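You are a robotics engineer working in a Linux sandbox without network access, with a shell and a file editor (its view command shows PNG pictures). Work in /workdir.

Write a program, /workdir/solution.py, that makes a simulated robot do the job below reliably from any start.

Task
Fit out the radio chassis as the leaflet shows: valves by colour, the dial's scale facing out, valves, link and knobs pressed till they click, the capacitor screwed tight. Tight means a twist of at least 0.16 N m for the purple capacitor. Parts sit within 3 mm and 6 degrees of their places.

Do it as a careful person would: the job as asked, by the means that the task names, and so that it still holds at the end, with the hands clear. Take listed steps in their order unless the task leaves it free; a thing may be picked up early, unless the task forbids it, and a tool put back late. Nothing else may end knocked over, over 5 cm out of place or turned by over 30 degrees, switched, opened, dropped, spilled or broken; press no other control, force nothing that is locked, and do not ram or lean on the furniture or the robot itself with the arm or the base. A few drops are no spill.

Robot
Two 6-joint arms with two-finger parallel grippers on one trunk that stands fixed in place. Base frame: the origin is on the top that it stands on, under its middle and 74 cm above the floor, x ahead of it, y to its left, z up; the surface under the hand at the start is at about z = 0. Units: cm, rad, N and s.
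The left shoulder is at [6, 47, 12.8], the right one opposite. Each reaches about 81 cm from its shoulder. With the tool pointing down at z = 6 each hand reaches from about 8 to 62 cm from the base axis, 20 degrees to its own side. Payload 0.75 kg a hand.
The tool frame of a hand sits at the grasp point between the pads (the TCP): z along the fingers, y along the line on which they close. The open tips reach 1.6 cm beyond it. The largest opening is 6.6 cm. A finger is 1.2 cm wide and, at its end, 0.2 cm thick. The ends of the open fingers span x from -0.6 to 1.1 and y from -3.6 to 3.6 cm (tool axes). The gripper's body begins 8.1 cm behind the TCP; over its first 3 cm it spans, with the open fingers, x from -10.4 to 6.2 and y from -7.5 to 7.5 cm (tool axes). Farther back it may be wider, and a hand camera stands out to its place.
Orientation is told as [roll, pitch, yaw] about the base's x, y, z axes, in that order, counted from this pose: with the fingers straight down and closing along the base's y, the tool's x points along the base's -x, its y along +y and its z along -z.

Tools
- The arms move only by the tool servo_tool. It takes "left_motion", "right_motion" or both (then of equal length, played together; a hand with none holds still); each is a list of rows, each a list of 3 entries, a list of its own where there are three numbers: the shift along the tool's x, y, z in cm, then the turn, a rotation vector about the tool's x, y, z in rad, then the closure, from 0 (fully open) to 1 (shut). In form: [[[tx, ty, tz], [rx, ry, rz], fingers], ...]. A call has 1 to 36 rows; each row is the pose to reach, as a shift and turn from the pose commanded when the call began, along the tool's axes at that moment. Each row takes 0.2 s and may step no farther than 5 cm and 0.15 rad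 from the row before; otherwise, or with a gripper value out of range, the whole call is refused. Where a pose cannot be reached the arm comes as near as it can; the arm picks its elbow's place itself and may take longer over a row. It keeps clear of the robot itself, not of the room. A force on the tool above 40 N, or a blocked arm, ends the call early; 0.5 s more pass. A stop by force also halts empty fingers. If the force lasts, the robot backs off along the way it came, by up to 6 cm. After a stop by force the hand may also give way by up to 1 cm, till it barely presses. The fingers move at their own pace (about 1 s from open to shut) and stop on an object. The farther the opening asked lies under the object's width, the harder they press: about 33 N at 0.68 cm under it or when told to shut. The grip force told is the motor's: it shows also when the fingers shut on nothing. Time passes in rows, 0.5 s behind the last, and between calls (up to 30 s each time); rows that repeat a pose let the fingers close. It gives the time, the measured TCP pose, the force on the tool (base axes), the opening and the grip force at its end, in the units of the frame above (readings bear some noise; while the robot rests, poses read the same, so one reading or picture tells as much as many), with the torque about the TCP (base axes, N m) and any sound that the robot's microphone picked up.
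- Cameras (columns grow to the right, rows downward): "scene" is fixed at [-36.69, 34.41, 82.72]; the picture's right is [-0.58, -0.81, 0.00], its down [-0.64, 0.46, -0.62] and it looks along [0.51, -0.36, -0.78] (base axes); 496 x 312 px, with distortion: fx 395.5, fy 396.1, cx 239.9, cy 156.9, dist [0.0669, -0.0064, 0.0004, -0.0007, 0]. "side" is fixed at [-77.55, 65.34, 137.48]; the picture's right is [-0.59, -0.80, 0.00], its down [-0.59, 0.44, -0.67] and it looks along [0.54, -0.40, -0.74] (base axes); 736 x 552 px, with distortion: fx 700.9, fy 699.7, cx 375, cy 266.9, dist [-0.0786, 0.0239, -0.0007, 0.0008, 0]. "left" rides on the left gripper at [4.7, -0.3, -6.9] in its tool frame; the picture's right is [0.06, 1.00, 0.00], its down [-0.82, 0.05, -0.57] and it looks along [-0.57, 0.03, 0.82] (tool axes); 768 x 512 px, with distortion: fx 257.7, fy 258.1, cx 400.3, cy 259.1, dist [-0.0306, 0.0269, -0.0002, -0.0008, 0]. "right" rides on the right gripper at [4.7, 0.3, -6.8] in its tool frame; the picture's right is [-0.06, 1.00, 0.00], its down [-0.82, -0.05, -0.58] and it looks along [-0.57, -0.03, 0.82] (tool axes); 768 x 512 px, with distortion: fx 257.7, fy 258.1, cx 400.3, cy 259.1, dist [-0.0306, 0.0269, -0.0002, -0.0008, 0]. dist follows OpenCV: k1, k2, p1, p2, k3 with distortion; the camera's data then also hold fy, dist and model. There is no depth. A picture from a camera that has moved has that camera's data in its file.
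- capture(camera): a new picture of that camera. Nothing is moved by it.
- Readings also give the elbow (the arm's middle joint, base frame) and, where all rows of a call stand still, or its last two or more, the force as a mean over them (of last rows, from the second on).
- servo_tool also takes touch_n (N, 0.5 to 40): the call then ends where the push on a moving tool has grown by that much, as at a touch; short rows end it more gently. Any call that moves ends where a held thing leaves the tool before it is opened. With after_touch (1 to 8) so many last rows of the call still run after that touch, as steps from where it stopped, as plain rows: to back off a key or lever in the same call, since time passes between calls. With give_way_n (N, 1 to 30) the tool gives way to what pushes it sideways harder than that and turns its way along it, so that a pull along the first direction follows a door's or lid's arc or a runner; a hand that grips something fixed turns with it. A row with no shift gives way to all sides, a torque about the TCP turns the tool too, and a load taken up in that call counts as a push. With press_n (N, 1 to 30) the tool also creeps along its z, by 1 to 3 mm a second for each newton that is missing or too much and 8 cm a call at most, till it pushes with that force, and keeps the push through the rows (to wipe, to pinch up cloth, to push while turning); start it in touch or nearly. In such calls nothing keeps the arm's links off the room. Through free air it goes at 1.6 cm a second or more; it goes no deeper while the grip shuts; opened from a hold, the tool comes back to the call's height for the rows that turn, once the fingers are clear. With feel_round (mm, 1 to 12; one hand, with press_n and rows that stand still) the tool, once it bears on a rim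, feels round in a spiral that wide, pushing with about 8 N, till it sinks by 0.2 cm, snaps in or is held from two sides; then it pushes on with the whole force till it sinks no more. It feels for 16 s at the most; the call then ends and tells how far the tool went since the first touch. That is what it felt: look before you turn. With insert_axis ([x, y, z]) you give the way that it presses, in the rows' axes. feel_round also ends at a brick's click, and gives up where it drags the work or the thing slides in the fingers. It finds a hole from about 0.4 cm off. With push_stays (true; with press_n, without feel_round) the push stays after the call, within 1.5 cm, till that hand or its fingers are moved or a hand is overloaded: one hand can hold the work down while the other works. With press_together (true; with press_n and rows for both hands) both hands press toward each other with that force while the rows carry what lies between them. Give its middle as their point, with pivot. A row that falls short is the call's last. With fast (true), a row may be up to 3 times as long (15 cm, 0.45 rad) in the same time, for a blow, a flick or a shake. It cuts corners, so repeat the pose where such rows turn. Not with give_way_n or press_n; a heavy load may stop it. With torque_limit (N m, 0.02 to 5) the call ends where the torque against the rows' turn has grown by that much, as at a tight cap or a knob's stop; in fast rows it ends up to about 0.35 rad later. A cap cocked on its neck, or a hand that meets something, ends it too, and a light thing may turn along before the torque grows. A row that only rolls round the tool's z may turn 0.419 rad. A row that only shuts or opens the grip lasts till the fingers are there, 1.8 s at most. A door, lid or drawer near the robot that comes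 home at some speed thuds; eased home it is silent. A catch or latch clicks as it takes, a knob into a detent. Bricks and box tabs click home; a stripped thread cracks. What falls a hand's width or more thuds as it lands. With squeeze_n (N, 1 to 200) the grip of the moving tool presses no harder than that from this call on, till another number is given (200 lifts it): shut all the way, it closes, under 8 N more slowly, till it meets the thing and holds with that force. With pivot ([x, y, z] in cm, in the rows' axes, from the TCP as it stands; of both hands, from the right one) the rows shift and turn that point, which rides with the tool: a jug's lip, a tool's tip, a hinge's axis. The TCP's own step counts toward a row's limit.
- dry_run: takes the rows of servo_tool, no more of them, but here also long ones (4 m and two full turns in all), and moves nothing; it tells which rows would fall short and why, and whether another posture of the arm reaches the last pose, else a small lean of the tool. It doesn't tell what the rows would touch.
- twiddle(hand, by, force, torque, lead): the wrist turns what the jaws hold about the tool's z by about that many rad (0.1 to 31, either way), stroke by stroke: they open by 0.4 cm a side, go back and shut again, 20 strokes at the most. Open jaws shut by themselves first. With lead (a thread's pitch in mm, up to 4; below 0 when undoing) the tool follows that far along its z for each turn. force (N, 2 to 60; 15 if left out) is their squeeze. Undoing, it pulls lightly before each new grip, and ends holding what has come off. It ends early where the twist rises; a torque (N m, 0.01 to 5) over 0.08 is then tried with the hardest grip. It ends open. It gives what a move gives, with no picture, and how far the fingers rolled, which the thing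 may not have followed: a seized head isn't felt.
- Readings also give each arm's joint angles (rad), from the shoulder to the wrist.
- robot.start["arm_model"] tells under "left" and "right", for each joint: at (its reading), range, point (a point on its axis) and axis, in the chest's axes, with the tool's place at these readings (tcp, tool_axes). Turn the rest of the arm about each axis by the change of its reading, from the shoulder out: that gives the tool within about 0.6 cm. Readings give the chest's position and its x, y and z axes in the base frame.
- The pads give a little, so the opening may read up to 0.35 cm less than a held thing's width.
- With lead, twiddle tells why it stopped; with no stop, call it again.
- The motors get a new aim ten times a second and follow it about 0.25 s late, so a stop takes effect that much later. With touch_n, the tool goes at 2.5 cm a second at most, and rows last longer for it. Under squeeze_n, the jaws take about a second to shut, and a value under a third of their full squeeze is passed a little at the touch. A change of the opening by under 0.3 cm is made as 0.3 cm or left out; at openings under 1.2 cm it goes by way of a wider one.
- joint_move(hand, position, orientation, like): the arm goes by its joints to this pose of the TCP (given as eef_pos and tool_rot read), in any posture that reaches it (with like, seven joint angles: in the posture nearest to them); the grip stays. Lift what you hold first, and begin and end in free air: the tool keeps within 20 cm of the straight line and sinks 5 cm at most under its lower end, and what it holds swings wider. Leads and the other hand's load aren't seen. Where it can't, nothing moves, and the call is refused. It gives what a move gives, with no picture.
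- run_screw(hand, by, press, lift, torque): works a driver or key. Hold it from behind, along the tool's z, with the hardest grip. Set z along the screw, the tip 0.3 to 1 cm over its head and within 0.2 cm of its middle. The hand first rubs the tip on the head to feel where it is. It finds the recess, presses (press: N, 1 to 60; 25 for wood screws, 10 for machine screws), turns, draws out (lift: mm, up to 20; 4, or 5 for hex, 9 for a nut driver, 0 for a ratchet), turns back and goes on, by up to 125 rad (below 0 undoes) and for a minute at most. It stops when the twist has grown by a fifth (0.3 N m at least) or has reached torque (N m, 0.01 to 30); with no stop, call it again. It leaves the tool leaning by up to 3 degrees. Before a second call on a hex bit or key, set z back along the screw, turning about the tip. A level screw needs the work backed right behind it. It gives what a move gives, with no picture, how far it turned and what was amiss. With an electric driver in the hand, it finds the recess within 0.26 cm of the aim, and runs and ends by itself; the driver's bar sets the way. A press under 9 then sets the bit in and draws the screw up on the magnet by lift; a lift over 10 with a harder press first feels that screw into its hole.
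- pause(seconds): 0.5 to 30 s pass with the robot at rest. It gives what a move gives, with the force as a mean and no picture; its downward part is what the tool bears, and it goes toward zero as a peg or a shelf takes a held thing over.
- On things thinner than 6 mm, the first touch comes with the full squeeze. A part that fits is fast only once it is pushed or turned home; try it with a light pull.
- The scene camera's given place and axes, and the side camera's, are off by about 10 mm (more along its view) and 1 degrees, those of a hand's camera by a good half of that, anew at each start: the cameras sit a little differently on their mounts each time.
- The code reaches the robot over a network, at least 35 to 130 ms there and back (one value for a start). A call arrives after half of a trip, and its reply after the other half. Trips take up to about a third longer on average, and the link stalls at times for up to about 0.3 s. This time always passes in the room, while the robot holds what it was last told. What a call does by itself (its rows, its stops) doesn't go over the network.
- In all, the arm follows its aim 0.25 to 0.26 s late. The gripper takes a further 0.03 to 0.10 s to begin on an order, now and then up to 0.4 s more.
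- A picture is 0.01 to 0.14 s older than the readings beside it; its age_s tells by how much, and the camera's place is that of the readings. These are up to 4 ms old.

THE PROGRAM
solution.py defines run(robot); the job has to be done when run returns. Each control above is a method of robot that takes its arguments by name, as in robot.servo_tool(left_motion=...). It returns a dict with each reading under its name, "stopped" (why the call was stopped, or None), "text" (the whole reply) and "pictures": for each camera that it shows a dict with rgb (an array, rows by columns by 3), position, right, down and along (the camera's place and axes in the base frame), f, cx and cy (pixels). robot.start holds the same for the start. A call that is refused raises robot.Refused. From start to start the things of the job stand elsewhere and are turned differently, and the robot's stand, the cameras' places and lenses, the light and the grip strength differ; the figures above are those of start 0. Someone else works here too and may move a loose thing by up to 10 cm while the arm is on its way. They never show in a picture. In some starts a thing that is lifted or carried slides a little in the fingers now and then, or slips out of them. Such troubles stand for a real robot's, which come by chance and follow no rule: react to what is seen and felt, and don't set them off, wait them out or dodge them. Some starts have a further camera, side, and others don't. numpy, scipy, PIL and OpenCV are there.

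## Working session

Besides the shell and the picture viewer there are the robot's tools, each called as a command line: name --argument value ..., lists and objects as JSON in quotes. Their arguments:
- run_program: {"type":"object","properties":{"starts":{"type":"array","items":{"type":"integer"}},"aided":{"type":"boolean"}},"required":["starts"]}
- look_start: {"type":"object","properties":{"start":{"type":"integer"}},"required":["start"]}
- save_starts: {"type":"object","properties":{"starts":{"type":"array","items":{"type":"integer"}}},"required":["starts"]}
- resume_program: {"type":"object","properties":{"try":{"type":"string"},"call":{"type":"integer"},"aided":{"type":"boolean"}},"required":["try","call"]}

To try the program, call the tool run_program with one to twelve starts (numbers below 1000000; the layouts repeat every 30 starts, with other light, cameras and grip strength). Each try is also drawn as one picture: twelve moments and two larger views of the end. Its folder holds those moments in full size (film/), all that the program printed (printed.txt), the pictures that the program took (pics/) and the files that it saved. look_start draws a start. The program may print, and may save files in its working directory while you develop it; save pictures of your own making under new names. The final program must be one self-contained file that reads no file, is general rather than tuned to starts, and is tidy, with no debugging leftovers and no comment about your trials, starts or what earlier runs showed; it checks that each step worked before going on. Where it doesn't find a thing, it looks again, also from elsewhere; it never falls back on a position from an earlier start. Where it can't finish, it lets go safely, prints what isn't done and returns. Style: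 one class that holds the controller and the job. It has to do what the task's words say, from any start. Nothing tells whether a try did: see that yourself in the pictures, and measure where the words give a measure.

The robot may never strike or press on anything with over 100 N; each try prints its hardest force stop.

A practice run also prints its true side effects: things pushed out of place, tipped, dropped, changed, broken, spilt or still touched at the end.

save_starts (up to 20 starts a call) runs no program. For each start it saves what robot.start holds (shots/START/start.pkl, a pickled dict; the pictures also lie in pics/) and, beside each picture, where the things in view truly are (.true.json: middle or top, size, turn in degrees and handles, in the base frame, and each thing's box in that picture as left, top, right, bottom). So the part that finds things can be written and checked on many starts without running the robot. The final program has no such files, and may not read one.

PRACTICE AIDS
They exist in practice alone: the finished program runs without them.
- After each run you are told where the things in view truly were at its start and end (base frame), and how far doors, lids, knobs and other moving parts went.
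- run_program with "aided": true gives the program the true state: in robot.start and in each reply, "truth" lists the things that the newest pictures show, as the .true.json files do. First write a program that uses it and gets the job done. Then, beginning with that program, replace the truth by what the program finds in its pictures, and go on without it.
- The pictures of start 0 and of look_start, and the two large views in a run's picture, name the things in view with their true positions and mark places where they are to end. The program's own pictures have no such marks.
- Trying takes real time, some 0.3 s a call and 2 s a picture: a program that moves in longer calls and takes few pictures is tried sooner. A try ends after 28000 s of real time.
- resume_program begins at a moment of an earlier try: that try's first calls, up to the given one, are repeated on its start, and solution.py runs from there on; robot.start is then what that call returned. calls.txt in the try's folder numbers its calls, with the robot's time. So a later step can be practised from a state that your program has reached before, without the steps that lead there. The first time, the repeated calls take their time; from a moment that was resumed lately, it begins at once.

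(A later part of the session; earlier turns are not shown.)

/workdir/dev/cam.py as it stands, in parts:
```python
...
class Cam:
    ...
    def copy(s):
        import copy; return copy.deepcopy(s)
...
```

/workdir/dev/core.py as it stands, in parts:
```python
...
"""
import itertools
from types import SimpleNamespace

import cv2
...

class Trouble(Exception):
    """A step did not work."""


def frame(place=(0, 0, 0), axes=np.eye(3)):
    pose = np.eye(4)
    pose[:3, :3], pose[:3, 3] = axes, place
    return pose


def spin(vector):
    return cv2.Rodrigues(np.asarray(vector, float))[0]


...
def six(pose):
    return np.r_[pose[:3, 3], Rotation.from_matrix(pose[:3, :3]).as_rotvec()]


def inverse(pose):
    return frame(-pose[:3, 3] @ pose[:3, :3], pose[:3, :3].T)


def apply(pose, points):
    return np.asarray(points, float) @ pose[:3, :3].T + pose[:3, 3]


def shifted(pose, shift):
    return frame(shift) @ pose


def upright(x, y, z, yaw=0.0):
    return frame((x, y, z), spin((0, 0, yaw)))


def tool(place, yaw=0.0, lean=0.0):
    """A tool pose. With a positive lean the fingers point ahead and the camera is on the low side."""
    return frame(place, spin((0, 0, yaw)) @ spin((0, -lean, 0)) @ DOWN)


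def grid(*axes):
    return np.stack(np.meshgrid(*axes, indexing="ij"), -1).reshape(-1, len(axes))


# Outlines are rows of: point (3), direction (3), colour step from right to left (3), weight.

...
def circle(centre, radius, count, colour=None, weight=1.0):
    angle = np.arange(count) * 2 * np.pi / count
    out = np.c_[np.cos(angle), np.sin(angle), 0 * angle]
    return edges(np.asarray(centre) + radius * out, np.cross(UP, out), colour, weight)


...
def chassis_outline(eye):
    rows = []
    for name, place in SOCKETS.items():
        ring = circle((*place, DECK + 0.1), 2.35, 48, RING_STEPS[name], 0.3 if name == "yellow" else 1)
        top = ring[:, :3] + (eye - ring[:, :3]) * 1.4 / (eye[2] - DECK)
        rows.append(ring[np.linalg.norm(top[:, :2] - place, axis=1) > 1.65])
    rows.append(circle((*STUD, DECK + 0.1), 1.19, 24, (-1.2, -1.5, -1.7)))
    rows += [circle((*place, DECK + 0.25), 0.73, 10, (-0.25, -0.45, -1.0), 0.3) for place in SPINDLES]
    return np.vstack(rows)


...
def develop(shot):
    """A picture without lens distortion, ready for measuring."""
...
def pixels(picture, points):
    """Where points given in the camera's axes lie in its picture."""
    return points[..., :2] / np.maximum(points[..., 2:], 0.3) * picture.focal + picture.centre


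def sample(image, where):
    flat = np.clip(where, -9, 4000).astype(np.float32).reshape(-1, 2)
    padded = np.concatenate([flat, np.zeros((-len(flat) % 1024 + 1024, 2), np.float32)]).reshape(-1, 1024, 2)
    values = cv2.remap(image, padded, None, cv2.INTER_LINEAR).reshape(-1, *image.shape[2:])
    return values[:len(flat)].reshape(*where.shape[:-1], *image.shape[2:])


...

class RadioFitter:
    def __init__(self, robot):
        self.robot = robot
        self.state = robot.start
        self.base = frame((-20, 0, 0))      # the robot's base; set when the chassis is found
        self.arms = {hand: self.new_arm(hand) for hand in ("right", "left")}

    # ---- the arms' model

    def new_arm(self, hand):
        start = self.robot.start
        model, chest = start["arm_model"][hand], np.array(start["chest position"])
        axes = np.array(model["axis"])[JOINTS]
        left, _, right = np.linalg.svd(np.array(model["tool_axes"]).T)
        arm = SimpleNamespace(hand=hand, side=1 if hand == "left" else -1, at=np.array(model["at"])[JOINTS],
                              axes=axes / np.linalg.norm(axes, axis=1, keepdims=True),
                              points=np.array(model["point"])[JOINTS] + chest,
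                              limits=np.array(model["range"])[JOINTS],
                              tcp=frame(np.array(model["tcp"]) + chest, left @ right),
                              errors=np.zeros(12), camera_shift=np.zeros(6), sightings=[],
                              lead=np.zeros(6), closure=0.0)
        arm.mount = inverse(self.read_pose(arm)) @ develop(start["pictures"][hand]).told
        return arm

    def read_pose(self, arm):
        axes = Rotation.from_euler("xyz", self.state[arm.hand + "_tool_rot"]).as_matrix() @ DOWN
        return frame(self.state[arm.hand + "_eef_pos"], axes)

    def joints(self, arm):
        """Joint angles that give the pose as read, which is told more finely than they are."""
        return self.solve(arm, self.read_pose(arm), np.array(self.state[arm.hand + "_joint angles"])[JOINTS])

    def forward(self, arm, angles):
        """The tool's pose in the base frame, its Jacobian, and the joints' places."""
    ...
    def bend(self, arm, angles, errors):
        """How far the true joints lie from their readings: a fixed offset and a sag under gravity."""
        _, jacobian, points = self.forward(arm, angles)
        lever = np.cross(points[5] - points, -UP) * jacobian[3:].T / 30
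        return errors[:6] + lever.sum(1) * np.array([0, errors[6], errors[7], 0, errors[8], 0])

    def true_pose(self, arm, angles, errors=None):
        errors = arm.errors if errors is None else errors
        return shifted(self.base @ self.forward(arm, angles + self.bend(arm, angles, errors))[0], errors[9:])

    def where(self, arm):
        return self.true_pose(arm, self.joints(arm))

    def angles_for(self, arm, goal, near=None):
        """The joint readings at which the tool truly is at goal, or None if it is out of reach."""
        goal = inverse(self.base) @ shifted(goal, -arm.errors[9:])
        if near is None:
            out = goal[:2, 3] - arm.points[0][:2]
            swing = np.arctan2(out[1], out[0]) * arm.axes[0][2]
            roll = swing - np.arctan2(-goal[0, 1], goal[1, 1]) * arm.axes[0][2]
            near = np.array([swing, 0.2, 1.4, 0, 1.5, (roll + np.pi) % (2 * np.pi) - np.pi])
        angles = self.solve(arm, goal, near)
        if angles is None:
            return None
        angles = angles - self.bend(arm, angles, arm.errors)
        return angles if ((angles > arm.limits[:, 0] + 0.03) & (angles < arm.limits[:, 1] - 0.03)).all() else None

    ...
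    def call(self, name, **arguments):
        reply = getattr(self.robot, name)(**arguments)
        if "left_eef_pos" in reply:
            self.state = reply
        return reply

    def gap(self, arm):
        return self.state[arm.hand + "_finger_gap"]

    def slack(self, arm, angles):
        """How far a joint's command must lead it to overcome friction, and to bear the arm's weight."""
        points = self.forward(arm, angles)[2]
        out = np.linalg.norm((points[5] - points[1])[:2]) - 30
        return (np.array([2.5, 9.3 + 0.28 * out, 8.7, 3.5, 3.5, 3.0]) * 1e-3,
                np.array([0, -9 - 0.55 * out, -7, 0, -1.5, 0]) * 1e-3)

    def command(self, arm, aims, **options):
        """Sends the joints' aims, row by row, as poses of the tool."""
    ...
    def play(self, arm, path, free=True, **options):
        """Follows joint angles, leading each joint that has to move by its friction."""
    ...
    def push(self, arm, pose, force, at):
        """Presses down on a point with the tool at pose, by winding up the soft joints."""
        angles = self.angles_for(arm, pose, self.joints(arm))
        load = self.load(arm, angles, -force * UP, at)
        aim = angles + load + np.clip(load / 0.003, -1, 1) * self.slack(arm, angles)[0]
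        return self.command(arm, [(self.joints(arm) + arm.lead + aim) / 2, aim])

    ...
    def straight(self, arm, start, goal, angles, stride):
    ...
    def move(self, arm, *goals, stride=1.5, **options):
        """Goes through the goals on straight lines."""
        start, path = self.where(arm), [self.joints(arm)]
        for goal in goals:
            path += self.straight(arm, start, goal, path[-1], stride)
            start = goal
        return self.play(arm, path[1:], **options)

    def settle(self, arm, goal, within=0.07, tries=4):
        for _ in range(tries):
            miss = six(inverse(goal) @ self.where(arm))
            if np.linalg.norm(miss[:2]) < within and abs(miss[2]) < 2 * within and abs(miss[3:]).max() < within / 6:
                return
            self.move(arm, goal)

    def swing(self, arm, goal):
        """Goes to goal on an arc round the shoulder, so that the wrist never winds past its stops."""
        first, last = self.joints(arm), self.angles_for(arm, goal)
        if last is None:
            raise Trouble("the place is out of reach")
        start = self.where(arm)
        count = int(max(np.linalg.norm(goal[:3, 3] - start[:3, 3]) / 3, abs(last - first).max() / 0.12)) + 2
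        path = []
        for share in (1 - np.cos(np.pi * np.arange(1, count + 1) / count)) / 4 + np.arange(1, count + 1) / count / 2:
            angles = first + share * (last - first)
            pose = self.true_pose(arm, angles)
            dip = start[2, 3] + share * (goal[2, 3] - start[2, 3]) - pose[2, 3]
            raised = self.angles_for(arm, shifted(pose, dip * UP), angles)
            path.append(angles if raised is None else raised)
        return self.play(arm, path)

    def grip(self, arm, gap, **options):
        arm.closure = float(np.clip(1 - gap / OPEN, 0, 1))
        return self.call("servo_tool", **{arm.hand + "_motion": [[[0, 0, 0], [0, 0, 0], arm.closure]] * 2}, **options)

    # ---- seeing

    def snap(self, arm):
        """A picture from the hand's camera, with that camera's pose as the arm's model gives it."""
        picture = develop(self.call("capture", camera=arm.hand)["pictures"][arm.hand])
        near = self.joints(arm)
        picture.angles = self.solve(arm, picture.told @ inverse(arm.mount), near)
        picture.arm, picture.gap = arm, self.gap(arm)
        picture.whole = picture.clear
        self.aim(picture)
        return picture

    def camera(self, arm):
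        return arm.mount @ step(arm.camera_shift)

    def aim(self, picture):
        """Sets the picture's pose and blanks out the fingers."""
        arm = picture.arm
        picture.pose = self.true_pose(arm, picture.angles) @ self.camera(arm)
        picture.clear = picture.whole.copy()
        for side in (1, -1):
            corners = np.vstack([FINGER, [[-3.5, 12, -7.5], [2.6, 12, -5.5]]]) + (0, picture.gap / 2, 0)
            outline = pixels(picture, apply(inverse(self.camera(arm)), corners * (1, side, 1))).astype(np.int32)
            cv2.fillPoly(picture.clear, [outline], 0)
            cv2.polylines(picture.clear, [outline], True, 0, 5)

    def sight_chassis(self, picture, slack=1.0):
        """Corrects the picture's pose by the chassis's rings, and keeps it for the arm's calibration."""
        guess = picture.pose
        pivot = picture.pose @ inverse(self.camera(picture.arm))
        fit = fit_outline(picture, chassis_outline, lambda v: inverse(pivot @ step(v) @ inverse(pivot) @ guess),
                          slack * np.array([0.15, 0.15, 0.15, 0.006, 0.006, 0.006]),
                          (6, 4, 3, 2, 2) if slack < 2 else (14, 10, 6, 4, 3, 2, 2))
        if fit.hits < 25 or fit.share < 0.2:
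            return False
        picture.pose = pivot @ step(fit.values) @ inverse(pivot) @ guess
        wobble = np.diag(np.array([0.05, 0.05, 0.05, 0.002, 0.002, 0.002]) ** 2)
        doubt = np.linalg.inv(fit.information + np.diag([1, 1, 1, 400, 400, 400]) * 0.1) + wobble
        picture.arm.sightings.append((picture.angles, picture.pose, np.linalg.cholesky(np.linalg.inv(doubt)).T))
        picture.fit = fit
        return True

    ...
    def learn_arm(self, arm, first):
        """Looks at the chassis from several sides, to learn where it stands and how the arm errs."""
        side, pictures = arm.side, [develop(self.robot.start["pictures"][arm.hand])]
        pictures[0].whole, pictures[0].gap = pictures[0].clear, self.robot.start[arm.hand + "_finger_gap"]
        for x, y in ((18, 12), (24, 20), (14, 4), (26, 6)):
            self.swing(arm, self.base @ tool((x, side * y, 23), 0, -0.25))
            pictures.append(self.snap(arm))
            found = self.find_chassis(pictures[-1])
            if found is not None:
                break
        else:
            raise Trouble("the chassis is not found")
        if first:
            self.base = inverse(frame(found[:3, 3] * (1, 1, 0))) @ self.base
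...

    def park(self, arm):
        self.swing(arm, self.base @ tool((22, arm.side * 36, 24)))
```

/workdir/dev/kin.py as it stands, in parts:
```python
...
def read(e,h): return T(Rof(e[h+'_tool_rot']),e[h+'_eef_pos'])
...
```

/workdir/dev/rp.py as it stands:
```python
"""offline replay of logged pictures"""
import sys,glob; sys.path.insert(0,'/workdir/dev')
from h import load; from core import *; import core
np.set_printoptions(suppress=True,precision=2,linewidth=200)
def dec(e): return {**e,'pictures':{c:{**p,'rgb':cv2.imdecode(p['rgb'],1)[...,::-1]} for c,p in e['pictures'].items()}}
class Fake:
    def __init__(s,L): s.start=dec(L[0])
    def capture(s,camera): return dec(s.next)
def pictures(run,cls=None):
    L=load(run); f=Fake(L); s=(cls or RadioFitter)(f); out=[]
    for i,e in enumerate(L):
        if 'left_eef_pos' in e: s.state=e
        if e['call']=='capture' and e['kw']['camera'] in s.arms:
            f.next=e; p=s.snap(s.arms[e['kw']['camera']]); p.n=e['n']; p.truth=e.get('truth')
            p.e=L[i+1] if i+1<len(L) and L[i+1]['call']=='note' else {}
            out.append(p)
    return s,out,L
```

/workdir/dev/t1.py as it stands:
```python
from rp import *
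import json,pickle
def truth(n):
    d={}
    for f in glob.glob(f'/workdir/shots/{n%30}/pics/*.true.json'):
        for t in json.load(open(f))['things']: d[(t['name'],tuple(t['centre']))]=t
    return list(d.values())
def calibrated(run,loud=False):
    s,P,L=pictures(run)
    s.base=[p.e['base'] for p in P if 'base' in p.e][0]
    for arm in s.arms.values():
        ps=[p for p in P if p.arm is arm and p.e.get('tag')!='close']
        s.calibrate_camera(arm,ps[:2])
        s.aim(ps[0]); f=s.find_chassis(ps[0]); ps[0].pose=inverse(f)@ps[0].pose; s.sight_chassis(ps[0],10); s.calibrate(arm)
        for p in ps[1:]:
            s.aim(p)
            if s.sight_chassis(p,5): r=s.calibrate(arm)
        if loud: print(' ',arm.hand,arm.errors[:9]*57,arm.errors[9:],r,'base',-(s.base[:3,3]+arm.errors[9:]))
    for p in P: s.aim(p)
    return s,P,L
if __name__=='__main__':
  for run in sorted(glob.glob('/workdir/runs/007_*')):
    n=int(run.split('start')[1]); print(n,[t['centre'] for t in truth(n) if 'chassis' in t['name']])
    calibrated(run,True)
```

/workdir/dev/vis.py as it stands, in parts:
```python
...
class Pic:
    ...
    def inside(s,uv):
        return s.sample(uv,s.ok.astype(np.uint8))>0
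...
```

View /workdir/v/a.png

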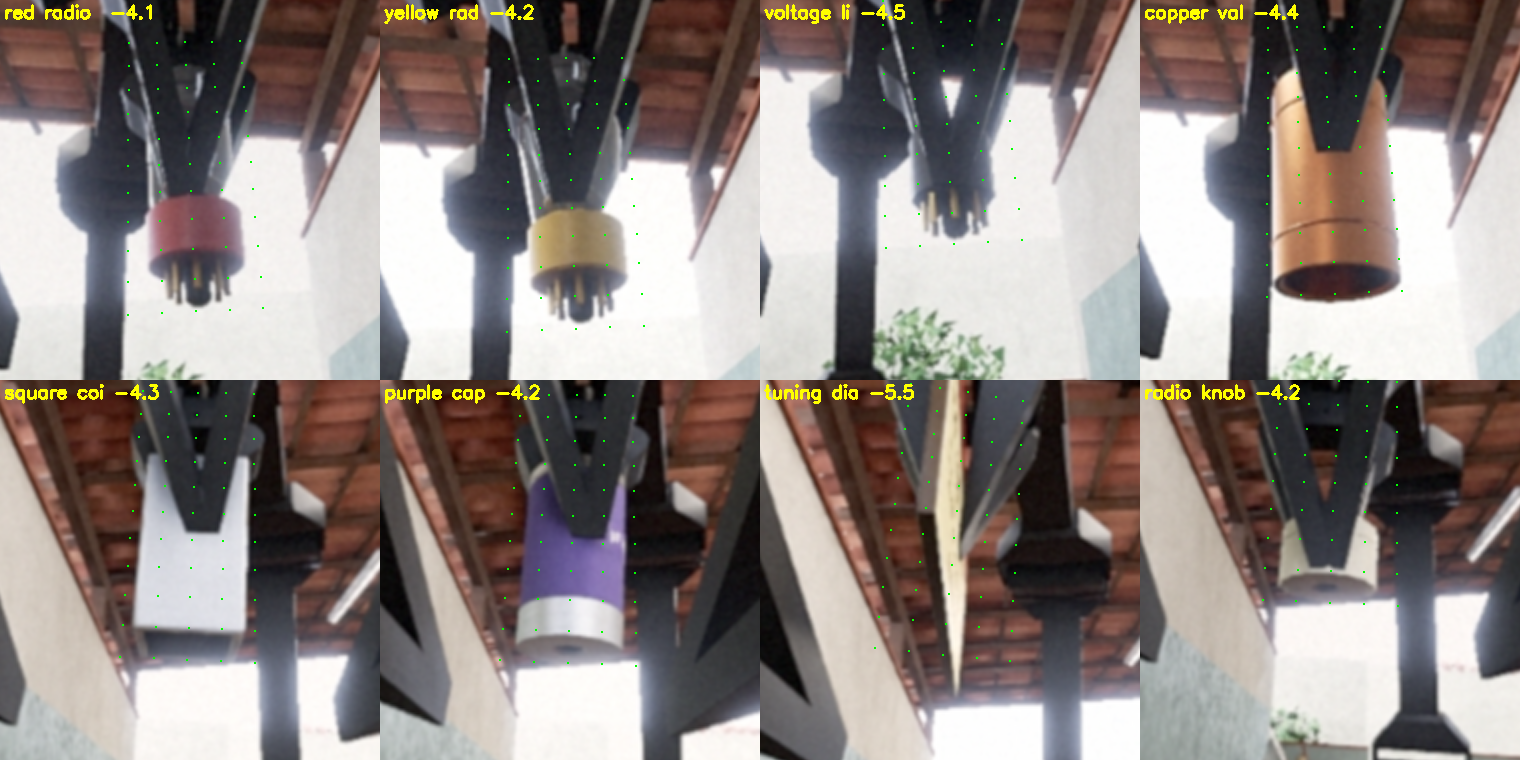

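```bash
cd /workdir/dev; mkdir -p src; python - <<'E'
s=open('core.py').read()
head=s[:s.index('class Trouble')]
geo=s[s.index('class Trouble'):s.index('# Outlines are rows')]
vis=s[s.index('# Outlines are rows'):s.index('class RadioFitter')]
arm=s[s.index('class RadioFitter'):s.index('    # ---- seeing')]
see=s[s.index('    # ---- seeing'):]
for n,t in (('2geo',geo),('3vis',vis),('5arm',arm),('7see',see)): open(f'src/{n}.py','w').write(t)
E
cat > src/1head.py <<'E'
"""Fits out a radio chassis with two light arms and their hand cameras.

Lengths are in cm. Unless told otherwise, poses are 4x4 matrices in the chassis's frame: the
origin is on the table under its middle, x points to its back, y to its left and z up. A part's
own origin is the middle of its foot.
"""
import itertools
from collections import namedtuple
from types import SimpleNamespace

import cv2
import numpy as np
from scipy.spatial.transform import Rotation

UP = np.array([0.0, 0.0, 1.0])
DOWN = np.diag([-1.0, 1.0, -1.0])          # the tool's axes with the fingers straight down
JOINTS = [0, 1, 3, 4, 5, 6]                # the readings that belong to real joints
STIFFNESS = np.array([70, 260, 265, 45, 115, 10]) * 100.0    # of the joints, N cm / rad
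OPEN = 6.6
WRIST = (0, 0, -20)                        # in the tool's axes
REACH = 59.3                               # from shoulder to wrist, a little short of a straight arm
LUMA = np.array([0.299, 0.587, 0.114])
# A finger's outline as its camera sees it (tool axes, y counted from the pad).
FINGER = np.array([[2.02, 2.89, -4.44], [0.91, 0.02, 1.65], [-0.09, -0.02, 1.55], [-3.5, 0.93, -7.51]])

DECK = 4.2
SOCKETS = {"red": (0.4, 12.4), "yellow": (0.4, 6.2), "green": (0.4, 0.0), "blue": (0.4, -6.2),
           "white": (0.4, -12.4), "link": (6.8, -5.4)}
COILS = [(6.8, 13.0), (6.8, 6.6)]
STUD = (6.8, 0.4)
SPINDLES = [(-6.2, -3.0), (-6.2, -8.2), (-6.2, -13.4)]
SLOT = (-6.6, 8.0)
FREE_SPOTS = [(-3.3, -3.1), (-3.3, -9.3), (-3.3, 3.1)]       # on the deck, for passing a part to the other hand
VALVES = ("white", "blue", "green", "yellow", "red")
# Colour steps are differences of log RGB, so that neither light nor colour cast changes them.
RING_STEPS = {"red": (-0.33, -0.95, -0.87), "yellow": (0.0, -0.17, -1.0), "green": (-0.82, -0.44, -0.73),
              "blue": (-0.96, -0.51, 0.15), "white": (0.4, 0.43, 0.55), "link": (-1.2, -1.2, -1.1)}

# hold: where the pads take the part, above its foot; gap: the opening when it is held there;
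# hover, spring and seat: the foot's height over its place, where its catch begins, and when home;
# turns: in how many ways round it may be taken and set.
Kind = namedtuple("Kind", "width length height hold gap hover spring seat turns leans")
SOME, MUCH = (0, 0.15, 0.3, -0.15, 0.42, -0.3), (0, -0.15, 0.2, -0.3, -0.45, 0.4, -0.6, 0.55, 0.65, 0.75)
KINDS = {"can": Kind(3.1, 3.1, 5.8, 4.2, 2.96, 9.7, None, 4.2, 4, SOME),
         "capacitor": Kind(3.2, 3.2, 6.0, 4.2, 3.08, 6.5, None, 4.8, 24, (0,)),
         "link": Kind(2.5, 2.5, 3.4, 2.6, 2.35, 6.4, 5.05, 4.5, 24, SOME),
         "red": Kind(3.0, 3.0, 8.0, 4.2, 2.7, 6.4, 5.05, 4.5, 24, SOME),
         "yellow": Kind(3.4, 3.4, 9.2, 4.2, 2.8, 6.4, 5.05, 4.5, 24, SOME),
         "green": Kind(3.0, 3.0, 7.4, 4.2, 2.7, 6.4, 5.05, 4.5, 24, SOME),
         "blue": Kind(3.0, 3.0, 8.8, 4.2, 2.7, 6.4, 5.05, 4.5, 24, SOME),
         "white": Kind(3.4, 3.4, 9.9, 4.2, 2.8, 6.4, 5.05, 4.5, 24, SOME),
         "shield": Kind(3.8, 3.8, 6.6, 4.7, 3.69, 12.5, None, 4.4, 24, SOME),
         "dial": Kind(0.4, 12.0, 5.5, 4.1, 0.27, 7.8, None, 4.2, 1, MUCH),
         "knob": Kind(2.9, 2.9, 2.0, 1.35, 2.7, 7.0, 5.6, 4.7, 24, MUCH)}


E
cat > src/4solid.py <<'E'
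# Solids are upright blocks or cylinders: (foot pose, size, radius of the plan's corners).

def block(x, y, size, yaw=0.0):
    return upright(x, y, 0, yaw), size, 0.0


def post(x, y, width, height):
    return upright(x, y, 0), (width, width, height), width / 2


def part_solid(name, pose):
    kind = KINDS[name]
    return pose, (kind.width, kind.length, kind.height), kind.width / 2 * (kind.turns > 4)


def chassis_solids():
    return [block(0, 0, (19, 32, DECK + 0.2)), block(6.8, -12, (4.6, 6.4, 9.2)), post(*STUD, 1.2, 5.8),
            *(post(*place, 3.2, 5.65) for place in SOCKETS.values()), *(post(*place, 2.4, 9.0) for place in COILS),
            *(post(*place, 1.2, 6.35) for place in SPINDLES),
            *(block(SLOT[0], SLOT[1] + end, (1.3, 1.4, 7.0)) for end in (-5.9, 5.9))]


def distances(points, solids):
    """For each set of points (sets, points, 3), its least distance to each solid; negative inside."""
    least = np.full((len(points), len(solids)), 9.0)
    low, high = points.min(1), points.max(1)
    for k, (pose, size, radius) in enumerate(solids):
        middle, half = apply(pose, size[2] / 2 * UP), np.array(size) / 2
        span = abs(pose[:3, :3]) @ half + 2.5
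        near = ((low < middle + span) & (high > middle - span)).all(1)
        out = abs((points[near] - middle) @ pose[:3, :3]) - half + (radius, radius, 0)
        plan = np.hypot(*np.maximum(out[..., :2], 0).T).T + np.minimum(out[..., :2].max(-1), 0) - radius
        gaps = np.hypot(np.maximum(plan, 0), np.maximum(out[..., 2], 0)) + np.minimum(np.maximum(plan, out[..., 2]), 0)
        least[near, k] = gaps.min(1)
    return least


def hand_points(gap):
    """Points on the gripper's surface, in the tool's axes."""
    points = []
    for back, side in itertools.product((0, 0.7, 1.5, 2.4, 3.4, 4.5, 5.7, 7, 8.3), (1, -1)):
        outer = gap / 2 + min(0.25 + 0.42 * back, 2.8)
        across = np.linspace(-0.2 - 0.36 * back, 0.95 + 0.22 * back, 3)
        points += [(x, side * y, 1.6 - back) for x in across for y in (outer, gap / 2)]
    around = np.arange(8) * np.pi / 4
    return np.vstack([points, grid((-2.4, 0, 2.4), np.linspace(-7.5, 7.5, 9), (-8.1,)),
                      grid(np.linspace(-10.4, -4, 4), (-2.5, 0, 2.5), (-8.1,)), grid((-10.4,), (-2.5, 2.5), (-11,)),
                      grid((3.4, 5, 6.6), (-2.2, 0, 2.2), (-6.3,)), grid((7.2,), (-2.2, 0, 2.2), (-8, -10)),
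                      *(np.c_[4.5 * np.cos(around), 4.5 * np.sin(around), np.full(8, z)] for z in (-13, -18, -23))])


def part_points(name):
    """Points on a part's surface, in its own axes."""
    kind = KINDS[name]
    if kind.turns > 4:
        plan = circle((0, 0, 0), kind.width / 2, 8)[:, :3]
    else:
        plan = grid((-kind.width / 2, kind.width / 2), np.linspace(-0.5, 0.5, 2 + int(kind.length / 1.6)) * kind.length, [0])
    return np.vstack([plan + share * kind.height * UP for share in (0, 0.5, 1)])


def attitude(pose, shoulder):
    """A tool pose as its place, its fingers' tilt, and its yaw from the line that leads out from the shoulder."""
    tilt = np.cross(-UP, pose[:3, 2]) / np.sinc(np.arccos(np.clip(-pose[2, 2], -1, 1)) / np.pi)
    ahead, out = (spin(-tilt) @ pose[:3, :3] @ DOWN)[:, 0], pose[:3, 3] - shoulder
    return np.r_[pose[:3, 3], tilt[:2], np.angle(complex(*ahead[:2]) / complex(*out[:2]))]


def from_attitude(values, shoulder):
    yaw = values[5] + np.arctan2(values[1] - shoulder[1], values[0] - shoulder[0])
    return frame(values[:3], spin((*values[3:5], 0)) @ spin((0, 0, yaw)) @ DOWN)


E
python - <<'E'
s=open('/workdir/dev/src/5arm.py').read()
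s=s.replace('''        self.arms = {hand: self.new_arm(hand) for hand in ("right", "left")}
''','''        self.arms = {hand: self.new_arm(hand) for hand in ("right", "left")}
        self.parts = []                     # each with name, pose and fitted
        self.fixtures = []                  # solids that were found by looking
        self.clicked = False
''')
s=s.replace('''lead=np.zeros(6), closure=0.0)''','''local=np.eye(4), lead=np.zeros(6), closure=0.0, parked=False, part=None, held=None)''')
s=s.replace('''        return shifted(self.base @ self.forward(arm, angles + self.bend(arm, angles, errors))[0], errors[9:])''','''        bent = self.forward(arm, angles + self.bend(arm, angles, errors))[0]
        return arm.local @ shifted(self.base @ bent, errors[9:])''')
s=s.replace('''goal = inverse(self.base) @ shifted(goal, -arm.errors[9:])''','''goal = inverse(self.base) @ shifted(inverse(arm.local) @ goal, -arm.errors[9:])''')
s=s.replace('''    def angles_for(''','''    def shoulder(self, arm):
        return apply(self.base, arm.points[1]) + arm.errors[9:]

    def angles_for(''')
s=s.replace('''            self.state = reply
        return reply
''','''            self.state = reply
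        for sound in re.findall("snap|pop", str(reply.get("heard"))):
            self.clicked = sound == "snap"
        return reply
''')
a=s.index('    def swing('); b=s.index('    def grip(')
s=s[:a]+s[b:]
open('/workdir/dev/src/5arm.py','w').write(s)
s=open('/workdir/dev/src/1head.py').read().replace('import itertools\n','import itertools\nimport re\n')
open('/workdir/dev/src/1head.py','w').write(s)
E
cat > src/6plan.py <<'E'
    # ---- planning

    def solids(self, without=None):
        """All that a hand must keep clear of."""
        x, y = self.base[:2, 3]
        own = [post(x, y, 11, 45)]
        for arm in self.arms.values():
            own += [post(*self.shoulder(arm)[:2], 20, 2), post(*self.shoulder(arm)[:2], 13, 16)]
        return [(upright(0, 0, -9), (300, 300, 9), 0.0), *chassis_solids(), *own, *self.fixtures,
                *(part_solid(part.name, part.pose) for part in self.parts if part is not without)]

    def headroom(self, arm, pose):
        """How far the tool can rise before the arm is stretched out; negative if it is out of reach."""
        out = apply(pose, WRIST) - self.shoulder(arm)
        return np.sqrt(max(REACH ** 2 - out[0] ** 2 - out[1] ** 2, 0)) - out[2]

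    def route(self, arm, start, goal, angles, body, solids):
        """Joint angles for a way up, across and down that is as low as the things around allow, or None."""
        shoulder = self.shoulder(arm)
        first, last = attitude(start, shoulder), attitude(goal, shoulder)
        count = int(max(np.linalg.norm((last - first)[:3]) / 2.5, abs(last - first)[3:].max() / 0.11)) + 2
        stages = np.linspace(first, last, count)
        out = stages[:, :2] - shoulder[:2]
        radius = np.linalg.norm(out, axis=1, keepdims=True)
        stages[:, :2] = shoulder[:2] + out * np.maximum(1, min(radius[0], radius[-1]) / radius)
        level = [from_attitude(stage, shoulder) for stage in stages]
        room = np.array([self.headroom(arm, pose) for pose in level])
        points, best = np.array([apply(pose, body) for pose in level]), (0.4, None)
        for height in np.arange(stages[:, 2].min(), 32, 1.5):
            rises = np.maximum(np.minimum(height - stages[:, 2], room), 0)
            clear = distances(points + rises[:, None, None] * UP, solids).min()
            if clear > best[0] + 0.05:
                best = (clear, rises)
            if clear > 1.6:
                break
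        if best[1] is None:
            return None
        poses = [shifted(pose, rise * UP) for pose, rise in zip(level, best[1])]
        poses, path = [start, poses[0], *poses, poses[-1], goal], [angles]
        try:
            for here, there in zip(poses, poses[1:]):
                path += self.straight(arm, here, there, path[-1], 3)
        except Trouble:
            return None
        return path[1:]

    def passes(self, arm, path):
        """Asks the robot whether it can follow a path without meeting itself."""
        origin = inverse(self.read_pose(arm))
        ways = [six(origin @ self.forward(arm, angles)[0]) for angles in path[::-1][::len(path) // 30 + 1][::-1]]
        motion = [[way[:3].tolist(), way[3:].tolist(), arm.closure] for way in ways]
        return "every row is in reach" in self.call("dry_run", **{arm.hand + "_motion": motion})

    def body(self, arm):
        points = hand_points(self.gap(arm))
        return points if arm.part is None else np.vstack([points, apply(arm.held, part_points(arm.part.name))])

    def travel(self, arm, goal):
        """Takes the hand, with what it holds, over everything to goal."""
        for other in self.arms.values():
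            if other is not arm and arm.parked:
                self.park(other)
        arm.local, arm.parked = np.eye(4), False
        path = self.route(arm, self.where(arm), goal, self.joints(arm), self.body(arm), self.solids(arm.part))
        if path is None:
            raise Trouble("there is no free way")
        stopped = self.play(arm, path)["stopped"]
        if stopped or np.linalg.norm((self.where(arm) - goal)[:3, 3]) > 1.5:
            raise Trouble(stopped or "the arm did not get there")

    def park(self, arm):
        if not arm.parked:
            self.travel(arm, self.base @ tool((24, arm.side * 44, 24)))
            arm.parked = True

    def grasps(self, name):
        """The tool's poses in a part's axes at which it can be held, each with its cost."""
        kind = KINDS[name]
        pad = frame((0 if name == "capacitor" else -0.35, 0, -0.8))
        for lean, yaw in itertools.product(kind.leans, (np.pi / 2, -np.pi / 2) if name == "dial" else (0,)):
            yield 1.5 * abs(lean) + 4 * lean ** 2, tool(kind.hold * UP, yaw, lean) @ pad

    def stations(self, arm, name, pose, grasp, rise, solids, seated):
        """The ways round in which a hand can come down on a part at pose, as (cost, part's pose), best first."""
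        kind, found = KINDS[name], []
        turned = [pose @ upright(0, 0, 0, 2 * np.pi * k / kind.turns) for k in range(kind.turns)]
        turned = [each for each in turned if self.headroom(arm, each @ grasp) > rise]
        if not turned:
            return []
        body = hand_points(kind.width + 1.8)
        swept = np.vstack([apply(grasp, body) + lift * UP for lift in np.arange(0, rise, 2.5)])
        for each, clear in zip(turned, distances(np.array([apply(each, swept) for each in turned]), solids)):
            angles = self.angles_for(arm, each @ grasp) if clear.min() > 0.25 else None
            if angles is not None and abs(angles[5]) < 2.85:
                stretch = np.linalg.norm(apply(each @ grasp, WRIST) + rise * UP - self.shoulder(arm))
                cost = (3 * np.maximum(1.5 - clear, 0) ** 2).sum() + (max(stretch - 53, 0) / 4) ** 2
                cost += 0.5 * abs(angles[3]) + 0.1 * abs(angles[5])
                if seated:
                    cost += 2 * max(1 - self.marks_in_view(arm, shifted(each @ grasp, rise * UP), kind.gap) / 90, 0)
                found.append((cost, each))
        return sorted(found, key=lambda station: station[0])

    def plan(self, part, seat, hover):
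        """The cheapest way for one hand to bring a part to a seat, or None."""
        kind, others, plans = KINDS[part.name], self.solids(part), []
        lift = max(kind.height - kind.hold + 3, 5)
        for arm, (cost, grasp) in itertools.product(self.arms.values(), self.grasps(part.name)):
            if plans and cost > min(plan.cost for plan in plans):
                continue
            picks = self.stations(arm, part.name, part.pose, grasp, lift, others, False)[:4]
            places = picks and self.stations(arm, part.name, seat, grasp, hover - seat[2, 3], others, True)[:3]
            plans += [SimpleNamespace(cost=cost + pick[0] + place[0], arm=arm, part=part, grasp=grasp, lift=lift,
                                      pick=pick[1], seat=place[1], hover=hover)
                      for pick, place in itertools.product(picks, places)]
        return sorted(plans, key=lambda plan: plan.cost)

    def feasible(self, plan):
        """Tries a plan's whole way in thought."""
        arm, part, grasp = plan.arm, plan.part, plan.grasp
        down = plan.pick @ grasp
        above, over = shifted(down, plan.lift * UP), shifted(plan.seat @ grasp, (plan.hover - plan.seat[2, 3]) * UP)
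        hand = hand_points(KINDS[part.name].width + 1.8)
        there = self.route(arm, self.where(arm), above, self.joints(arm), hand, self.solids())
        if there is None:
            return False
        laden = np.vstack([hand, apply(inverse(grasp), part_points(part.name))])
        back = self.route(arm, above, over, there[-1], laden, self.solids(part))
        low = self.angles_for(arm, down, there[-1])
        return back is not None and low is not None and self.passes(arm, there + [low]) and self.passes(arm, there + back)

E
python - <<'E'
s=open('/workdir/dev/src/7see.py').read()
s=s.replace('self.swing(','self.travel(')
s=s[:s.index('    def park(')]
a=s.index('    def aim('); b=s.index('    def sight_chassis(')
s=s[:a]+'''    def finger_mask(self, picture, gap):
        """Which pixels of a hand's picture the fingers leave free."""
        free = picture.whole.copy()
        for side in (1, -1):
            corners = np.vstack([FINGER, [[-3.5, 12, -7.5], [2.6, 12, -5.5]]]) + (0, gap / 2, 0)
            outline = pixels(picture, apply(inverse(self.camera(picture.arm)), corners * (1, side, 1))).astype(np.int32)
            cv2.fillPoly(free, [outline], 0)
            cv2.polylines(free, [outline], True, 0, 5)
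        return free

    def aim(self, picture):
        picture.pose = self.true_pose(picture.arm, picture.angles) @ self.camera(picture.arm)
        picture.clear = self.finger_mask(picture, picture.gap)

    def marks_in_view(self, arm, pose, gap):
        """How many points of the chassis's outline the camera would see with the tool at pose."""
        camera = pose @ self.camera(arm)
        at = pixels(arm.picture, apply(inverse(camera), chassis_outline(camera[:3, 3])[:, :3]))
        return int(sample(self.finger_mask(arm.picture, gap), at).sum())

'''+s[b:]
s=s.replace('''        self.aim(picture)
        return picture
''','''        self.aim(picture)
        arm.picture = picture
        return picture
''')
open('/workdir/dev/src/7see.py','w').write(s)
s=open('/workdir/dev/src/3vis.py').read()
s=s.replace('(*place, DECK + 0.1), 2.35','(*place, DECK + 0.2), 2.35').replace('(*STUD, DECK + 0.1)','(*STUD, DECK + 0.2)')
open('/workdir/dev/src/3vis.py','w').write(s)
E
cat > build.py <<'E'
import glob
open('/workdir/dev/radio.py','w').write(''.join(open(f).read() for f in sorted(glob.glob('/workdir/dev/src/*.py'))))
E
```

```text
(no output)
```

```bash
cd /workdir/dev; python - <<'E'
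def sub(f,a,b):
    s=open('src/'+f).read(); assert a in s,(f,a); open('src/'+f,'w').write(s.replace(a,b))
sub('6plan.py','''        for other in self.arms.values():
            if other is not arm and arm.parked:
                self.park(other)
''','')
sub('6plan.py','''    def grasps(''','''    def make_room(self, arm):
        self.park(self.arms["left" if arm.hand == "right" else "right"])

    def grasps(''')
sub('6plan.py','''        down = plan.pick @ grasp
''','''        self.make_room(arm)
        down = plan.pick @ grasp
''')
sub('6plan.py','The cheapest way for one hand to bring a part to a seat, or None.','The ways for one hand to bring a part to a seat, cheapest first.')
sub('5arm.py','''        return self.call("servo_tool", **{arm.hand + "_motion": [[[0, 0, 0], [0, 0, 0], arm.closure]] * 2}, **options)
''','''        aim = self.joints(arm) + arm.lead
        stopped = self.call("servo_tool", **{arm.hand + "_motion": [[[0, 0, 0], [0, 0, 0], arm.closure]] * 2},
                            **options)["stopped"]
        arm.lead = -self.slack(arm, aim)[1] if stopped else aim - self.joints(arm)
''')
sub('3vis.py','''        top = ring[:, :3] +''','''        ring[:, 2] -= 0.2 * (((ring[:, :2] - place) * (eye[:2] - ring[:, :2])).sum(1) > 0)
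        top = ring[:, :3] +''')
sub('7see.py','''        side, pictures =''','''        self.make_room(arm)
        side, pictures =''')
sub('2geo.py','''def frame(''','''class Lost(Trouble):
    """A part is not where it was thought to be."""


def frame(''')
E
cat >> src/6plan.py <<'E'
    def choose(self, name, seat):
        """The best plan for a loose part of a kind: straight to the seat, or to the deck for the other hand."""
        kind, plans = KINDS[name], []
        parts = [part for part in self.parts if part.name == name and not part.fitted]
        if not parts:
            raise Lost(f"no {name} is in sight")
        for part in parts:
            plans += self.plan(part, seat, kind.hover)[:8]
        if name in ("can", "capacitor") and all(plan.cost > 3 for plan in plans):
            for part, place in itertools.product(parts, FREE_SPOTS):
                spot = upright(*place, DECK)
                if all(np.linalg.norm((other.pose - spot)[:2, 3]) > 5 for other in self.parts):
                    onward = self.plan(SimpleNamespace(name=name, pose=spot), seat, kind.hover)[:1]
                    for plan in onward and self.plan(part, spot, DECK + 2.8)[:3]:
                        plan.cost, plan.final = plan.cost + onward[0].cost + 1.5, False
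                        plans.append(plan)
        for plan in sorted(plans, key=lambda plan: plan.cost):
            if self.feasible(plan):
                return plan
        raise Trouble(f"no hand can bring the {name} to its place")

E
sed -i 's/pick=pick\[1\], seat=place\[1\], hover=hover)/pick=pick[1], seat=place[1], hover=hover, final=True)/' src/6plan.py
cat > src/9job.py <<'E'
    # ---- handling parts

    def checked(self, reply):
        if reply["stopped"]:
            raise Trouble(reply["stopped"])

    def take(self, plan):
        """Looks at the part from close by, comes down round it, looks again, grips it and lifts it."""
        arm, part, kind = plan.arm, plan.part, KINDS[plan.part.name]
        self.grip(arm, kind.width + 1.8)
        self.travel(arm, shifted(plan.pick @ plan.grasp, plan.lift * UP))
        part.pose = plan.pick = self.sight_part(arm, part, plan.pick)
        goal = plan.pick @ plan.grasp
        self.checked(self.move(arm, shifted(goal, plan.lift * UP), shifted(goal, 0.2 * UP), stride=1, touch_n=22))
        self.settle(arm, goal, 0.1)
        part.pose = plan.pick = self.sight_part(arm, part, plan.pick, low=True)
        self.settle(arm, plan.pick @ plan.grasp, 0.1)
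        held = inverse(self.where(arm)) @ plan.pick
        self.grip(arm, 0, squeeze_n=200)
        if abs(self.gap(arm) - kind.gap) > (0.2 if part.name == "dial" else 0.5):
            raise Lost(f"the {part.name} is not in the fingers")
        held[1, 3] = 0
        arm.part, arm.held = part, held
        self.checked(self.move(arm, shifted(self.where(arm), 2 * UP), stride=0.5))
        self.checked(self.move(arm, shifted(plan.pick @ plan.grasp, plan.lift * UP)))
        self.sight_held(self.snap(arm))

    def carrying(self, arm, foot, height):
        """The tool's pose that has the held part upright over foot, at a height."""
        return shifted(foot, (height - foot[2, 3]) * UP) @ inverse(arm.held)

    def align(self, arm, foot, height):
        """Brings the held part over foot, going by what the camera shows of the part and the chassis."""
        for _ in range(4):
            picture = self.snap(arm)
            self.refer(picture)
            self.sight_held(picture)
            goal = self.carrying(arm, foot, height)
            miss = np.linalg.norm((self.where(arm) @ arm.held - foot)[:2, 3])
            self.settle(arm, goal, 0.05)
            if miss < 0.2:
                return

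    def foot_height(self, arm):
        return (self.where(arm) @ arm.held)[2, 3]

    def sink(self, arm, foot, height):
        """Lowers the held part in short steps. Tells whether it got down without being caught."""
        start = self.foot_height(arm)
        for level in np.linspace(start, height, int(abs(start - height) / 1.1) + 2)[1:]:
            self.checked(self.move(arm, self.carrying(arm, foot, level), stride=0.3, free=False))
            if self.foot_height(arm) > level + 0.35:
                return False
        return True

    def press(self, arm, foot, force):
        pose = self.carrying(arm, foot, self.foot_height(arm))
        return self.push(arm, pose, force, (pose @ arm.held)[:3, 3])

    def seat(self, arm, foot, spring):
        """Lowers the held part onto foot and presses it home. Tells whether that worked."""
        self.clicked = False
        if not self.sink(arm, foot, spring or foot[2, 3] + 0.2):
            return False
        if spring:
            for force in (8, 13, 17, 21, 25, 29):
                if self.clicked or self.press(arm, foot, force)["stopped"]:
                    break
        self.press(arm, foot, 4)
        return self.clicked if spring else self.foot_height(arm) < foot[2, 3] + 0.4

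    def roll(self, arm, angles, end, force=0, **options):
        """Turns the wrist alone, with the other joints at angles and pressing down with force."""
        turns = np.linspace(self.joints(arm)[5], end, int(abs(end - self.joints(arm)[5]) / 0.14) + 2)[1:]
        if not force:
            return self.play(arm, [np.r_[angles[:5], turn] for turn in turns])
        load = self.load(arm, angles, -force * UP, np.array([*STUD, DECK]))
        aim = angles + load + np.clip(load / 0.003, -1, 1) * self.slack(arm, angles)[0]
        return self.command(arm, [np.r_[aim[:5], turn] for turn in turns], **options)

    def screw(self, arm):
        """Runs the capacitor down with a light grip, then tightens it in small steps with the hardest."""
        kind, here = KINDS["capacitor"], self.where(arm)
        angles = self.angles_for(arm, tool((*STUD, here[2, 3]), np.arctan2(-here[0, 1], here[1, 1])), self.joints(arm))

        def regrip(turn, squeeze):
            self.rest(arm)
            self.grip(arm, kind.width + 1.4)
            self.roll(arm, angles, turn)
            self.settle(arm, self.true_pose(arm, np.r_[angles[:5], turn]))
            self.grip(arm, 0, squeeze_n=squeeze)
            if abs(self.gap(arm) - kind.gap) > 0.4:
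                raise Lost("the capacitor is not in the fingers")

        for _ in range(9):
            if self.roll(arm, angles, 2.8, 4, torque_limit=0.1)["stopped"]:
                regrip(-0.5, 200)
                twists = []
                while len(twists) < 16 and max(twists, default=0) < 0.36:
                    reply = self.command(arm, [self.joints(arm) + arm.lead + (0, 0, 0, 0, 0, 0.03)])
                    twists.append(reply[arm.hand + "_moment"][2])
                if max(twists) >= 0.36 or np.mean(twists[-4:]) > 0.24:
                    self.rest(arm)
                    return
            regrip(-2.8, 10)
        raise Trouble("the capacitor does not tighten")

    def release(self, arm, foot):
        """Opens the fingers and rises clear of the part, which stays at foot."""
        part, kind = arm.part, KINDS[arm.part.name]
        self.grip(arm, kind.gap + 1.7)
        part.pose, arm.part = foot, None
        self.rise(arm, kind.height - kind.hold + 3)

    def rise(self, arm, by):
        here = self.where(arm)
        self.move(arm, shifted(here, min(by, self.headroom(arm, here) + 1) * UP), stride=1)

    def put(self, plan):
        """Brings the held part to its seat, feeling round for the way in if it is caught."""
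        arm, part = plan.arm, plan.part
        spring = KINDS[part.name].spring if plan.final else None
        self.travel(arm, self.carrying(arm, plan.seat, plan.hover))
        for shift in [(0, 0), (0, 0), *(0.25 * np.array([np.cos(k), np.sin(k)]) for k in np.arange(0, 12, 2.4))]:
            foot = shifted(plan.seat, (*shift, 0))
            self.align(arm, foot, plan.hover)
            if self.seat(arm, foot, spring):
                break
            self.checked(self.move(arm, self.carrying(arm, foot, plan.hover), stride=0.5))
        else:
            raise Trouble(f"the {part.name} does not go in")
        rest = plan.seat
        if part.name == "capacitor" and plan.final:
            self.screw(arm)
            rest = shifted(rest, -0.4 * UP)
        self.release(arm, rest)
        part.fitted = plan.final and self.is_home(arm, part) and (self.clicked or not spring)

    def let_go(self, plan):
        """Frees a hand after trouble: what it still holds is set down where it came from."""
        arm = plan.arm
        if arm.part is not None and self.gap(arm) > 0.6 * KINDS[arm.part.name].gap and arm.closure == 1:
            self.travel(arm, self.carrying(arm, plan.pick, plan.pick[2, 3] + plan.lift))
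            self.sink(arm, plan.pick, plan.pick[2, 3])
            self.release(arm, plan.pick)
        else:
            arm.part = None
            self.grip(arm, KINDS[plan.part.name].width + 1.8)
            self.rise(arm, 5)

    # ---- the job

    def fit(self, name, place):
        """Puts a part of a kind into its place, trying again after trouble."""
        troubles = []
        while len(troubles) < 6:
            plan = None
            try:
                plan = self.choose(name, upright(*place, KINDS[name].seat))
                self.take(plan)
                self.put(plan)
                if plan.part.fitted:
                    return
                if plan.final:
                    raise Trouble(f"the {name} is not home")
            except Trouble as trouble:
                troubles.append(trouble)
                if plan is not None:
                    self.let_go(plan)
                self.look_around(name, plan, len(troubles))
        raise troubles[-1]

    def work(self):
        steps = [*(("can", place) for place in COILS), ("capacitor", STUD),
                 *((name, SOCKETS[name]) for name in ("link", *VALVES)), ("shield", SOCKETS["green"]),
                 ("dial", SLOT), *(("knob", place) for place in SPINDLES)]
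        try:
            self.get_ready()
            while steps:
                self.fit(*steps[0])
                del steps[0]
        except (Trouble, self.robot.Refused) as trouble:
            print(f"Stopped: {trouble}. Not fitted: {', '.join(name for name, _ in steps)}.")
        else:
            print("The chassis is fitted out.")
        for arm in self.arms.values():
            with contextlib.suppress(Trouble, self.robot.Refused):
                self.park(arm)


def run(robot):
    RadioFitter(robot).work()
E
sed -i 's/^import itertools$/import contextlib\nimport itertools/' src/1head.py
cat > src/8find.py <<'E'
    def refer(self, picture):
        """Lets the arm go by the chassis as this picture shows it, until it next travels."""
        guess = picture.pose
        picture.clear = picture.clear.copy()
        for part in self.parts:
            pose = self.where(picture.arm) @ picture.arm.held if part is picture.arm.part else part.pose
            corners = apply(inverse(guess) @ pose, part_points(part.name) * (1.15, 1.15, 1))
            if corners[:, 2].min() > 0.5:
                cv2.fillConvexPoly(picture.clear, cv2.convexHull(pixels(picture, corners).astype(np.int32)), 0)
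        seen = self.sight_chassis(picture, 1.9)
        picture.arm.local = picture.pose @ inverse(guess) @ picture.arm.local
        picture.clear = self.finger_mask(picture, picture.gap)
        return seen

    def survey(self, arm, higher=0):
        """Pictures of an arm's side of the table."""
        self.make_room(arm)
        pictures = []
        for x, y, yaw in ((27, 30, 0), (16, 28, 0), (6, 25, 0)):
            self.travel(arm, self.base @ tool((x, arm.side * y, 22 + higher), yaw, -0.2))
            pictures.append(self.snap(arm))
        return pictures

    def get_ready(self):
        pictures = []
        for hand in ("right", "left"):
            self.learn_arm(self.arms[hand], hand == "right")
            pictures += self.survey(self.arms[hand])
        self.take_stock(pictures)

E
python build.py
cat > t9.py <<'E'
"""offline planner test on all layouts"""
from t1 import truth; from rp import load,Fake
import radio; from radio import *; import time,sys
np.set_printoptions(suppress=True,precision=2,linewidth=200)
NAMES={'coil can':'can','capacitor':'capacitor','link':'link','shield':'shield','dial plate':'dial','knob':'knob',**{c+' radio':c for c in VALVES}}
def name_of(t): return next((v for k,v in NAMES.items() if k in t['name']),None)
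def pose_of(t,y0): return upright(t['centre'][0]-19,t['centre'][1]-y0,t['foot_top_z'][0],np.radians(t['yaw']+90))
def leaflet_solid(T): return T@frame((-9.65,0,0),spin((0,0.471,0)))@frame((0.5,0,0)),(1,42,30),0.0
class P(RadioFitter):
    def passes(s,arm,path): return True
    def where(s,arm): return arm.now
    def joints(s,arm): return s.angles_for(arm,arm.now)
    def park(s,arm): arm.now=s.base@tool((24,arm.side*44,24))
if __name__=='__main__':
  L=load('/workdir/runs/013_start13')
  for n in map(int,sys.argv[1:]):
    f=Fake(L); s=P(f); y0=10 if n in(3,23,15,29) else 0; s.base=frame((-19,-y0,0)); T=truth(n)
    for a in s.arms.values(): s.park(a); a.picture=develop(f.start['pictures'][a.hand]); a.picture.whole=a.picture.clear; a.picture.arm=a
    for t in T:
        if name_of(t) and all(np.linalg.norm((p.pose-pose_of(t,y0))[:3,3])>1 for p in s.parts): s.parts.append(SimpleNamespace(name=name_of(t),pose=pose_of(t,y0),fitted=False))
        if 'dial plate' in t['name']: p=pose_of(t,y0); p[2,3]=0; s.fixtures.append((p,(4.4,14.4,2),0.))
        if 'leaflet' in t['name']: s.fixtures.append(leaflet_solid(pose_of(t,y0)))
    steps=[*(("can", place) for place in COILS), ("capacitor", STUD),*((name, SOCKETS[name]) for name in ("link", *VALVES)), ("shield", SOCKETS["green"]),("dial", SLOT), *(("knob", place) for place in SPINDLES)]
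    out=[]; t0=time.time()
    for name,place in steps:
        while True:
            try: p=s.choose(name,upright(*place,KINDS[name].seat))
            except Trouble as e: out.append(name+' FAIL'); break
            yaw=lambda T:round(np.degrees(np.arctan2(-(T@p.grasp)[0,1],(T@p.grasp)[1,1])))
            out.append(f"{name[:3]}{'' if p.final else '>'}{p.arm.hand[0].upper()} {np.arcsin(-p.grasp[2,0]*-1):.2f} {yaw(p.pick)}/{yaw(p.seat)} c{p.cost:.1f}")
            p.part.pose=p.seat; p.part.fitted=p.final; p.arm.now=shifted(p.seat@p.grasp,(p.lift-.5)*UP)
            if p.final: break
    print(n,f'{time.time()-t0:.0f}s',' | '.join(out))
E
python t9.py 0 3 1
```

```text
0 6s can>R 0.00 22/0 c2.2 | canL 0.00 0/-90 c0.4 | canR 0.30 -6/-90 c1.8 | capR 0.00 35/60 c0.2 | linL 0.15 -139/90 c2.5 | whiL -0.30 101/-45 c9.1 | blue FAIL | green FAIL | yellow FAIL | red FAIL | shield FAIL | dial FAIL | knoR 0.00 69/120 c4.6 | knoR 0.00 -68/105 c4.9 | knoR -0.20 100/45 c5.8
3 8s can>R 0.00 79/0 c2.1 | canL 0.00 0/-90 c0.4 | can>R 0.00 113/0 c2.1 | canL 0.00 0/-90 c0.4 | cap>R 0.00 -1/105 c1.6 | capL 0.00 -60/-60 c0.0 | linL 0.15 -156/-90 c2.2 | whiL 0.00 -66/-15 c4.0 | bluL 0.00 -21/-75 c0.0 | greL 0.15 114/135 c0.9 | yelL 0.00 9/45 c0.4 | redL 0.00 -6/-90 c0.3 | shiL 0.00 -95/-120 c0.6 | diaL -0.75 -103/-90 c6.5 | knoR 0.00 115/60 c7.5 | knob FAIL | knob FAIL
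1 6s can>R 0.00 24/0 c2.2 | canL 0.00 0/-90 c0.4 | canR 0.30 -179/-90 c2.0 | capR 0.00 -3/60 c0.2 | linL 0.15 -153/90 c2.6 | whiL -0.30 102/-45 c7.2 | blue FAIL | green FAIL | yellow FAIL | red FAIL | shield FAIL | dial FAIL | knoR 0.00 79/120 c4.6 | knoR 0.00 82/105 c4.0 | knoR -0.20 -18/45 c6.2
```

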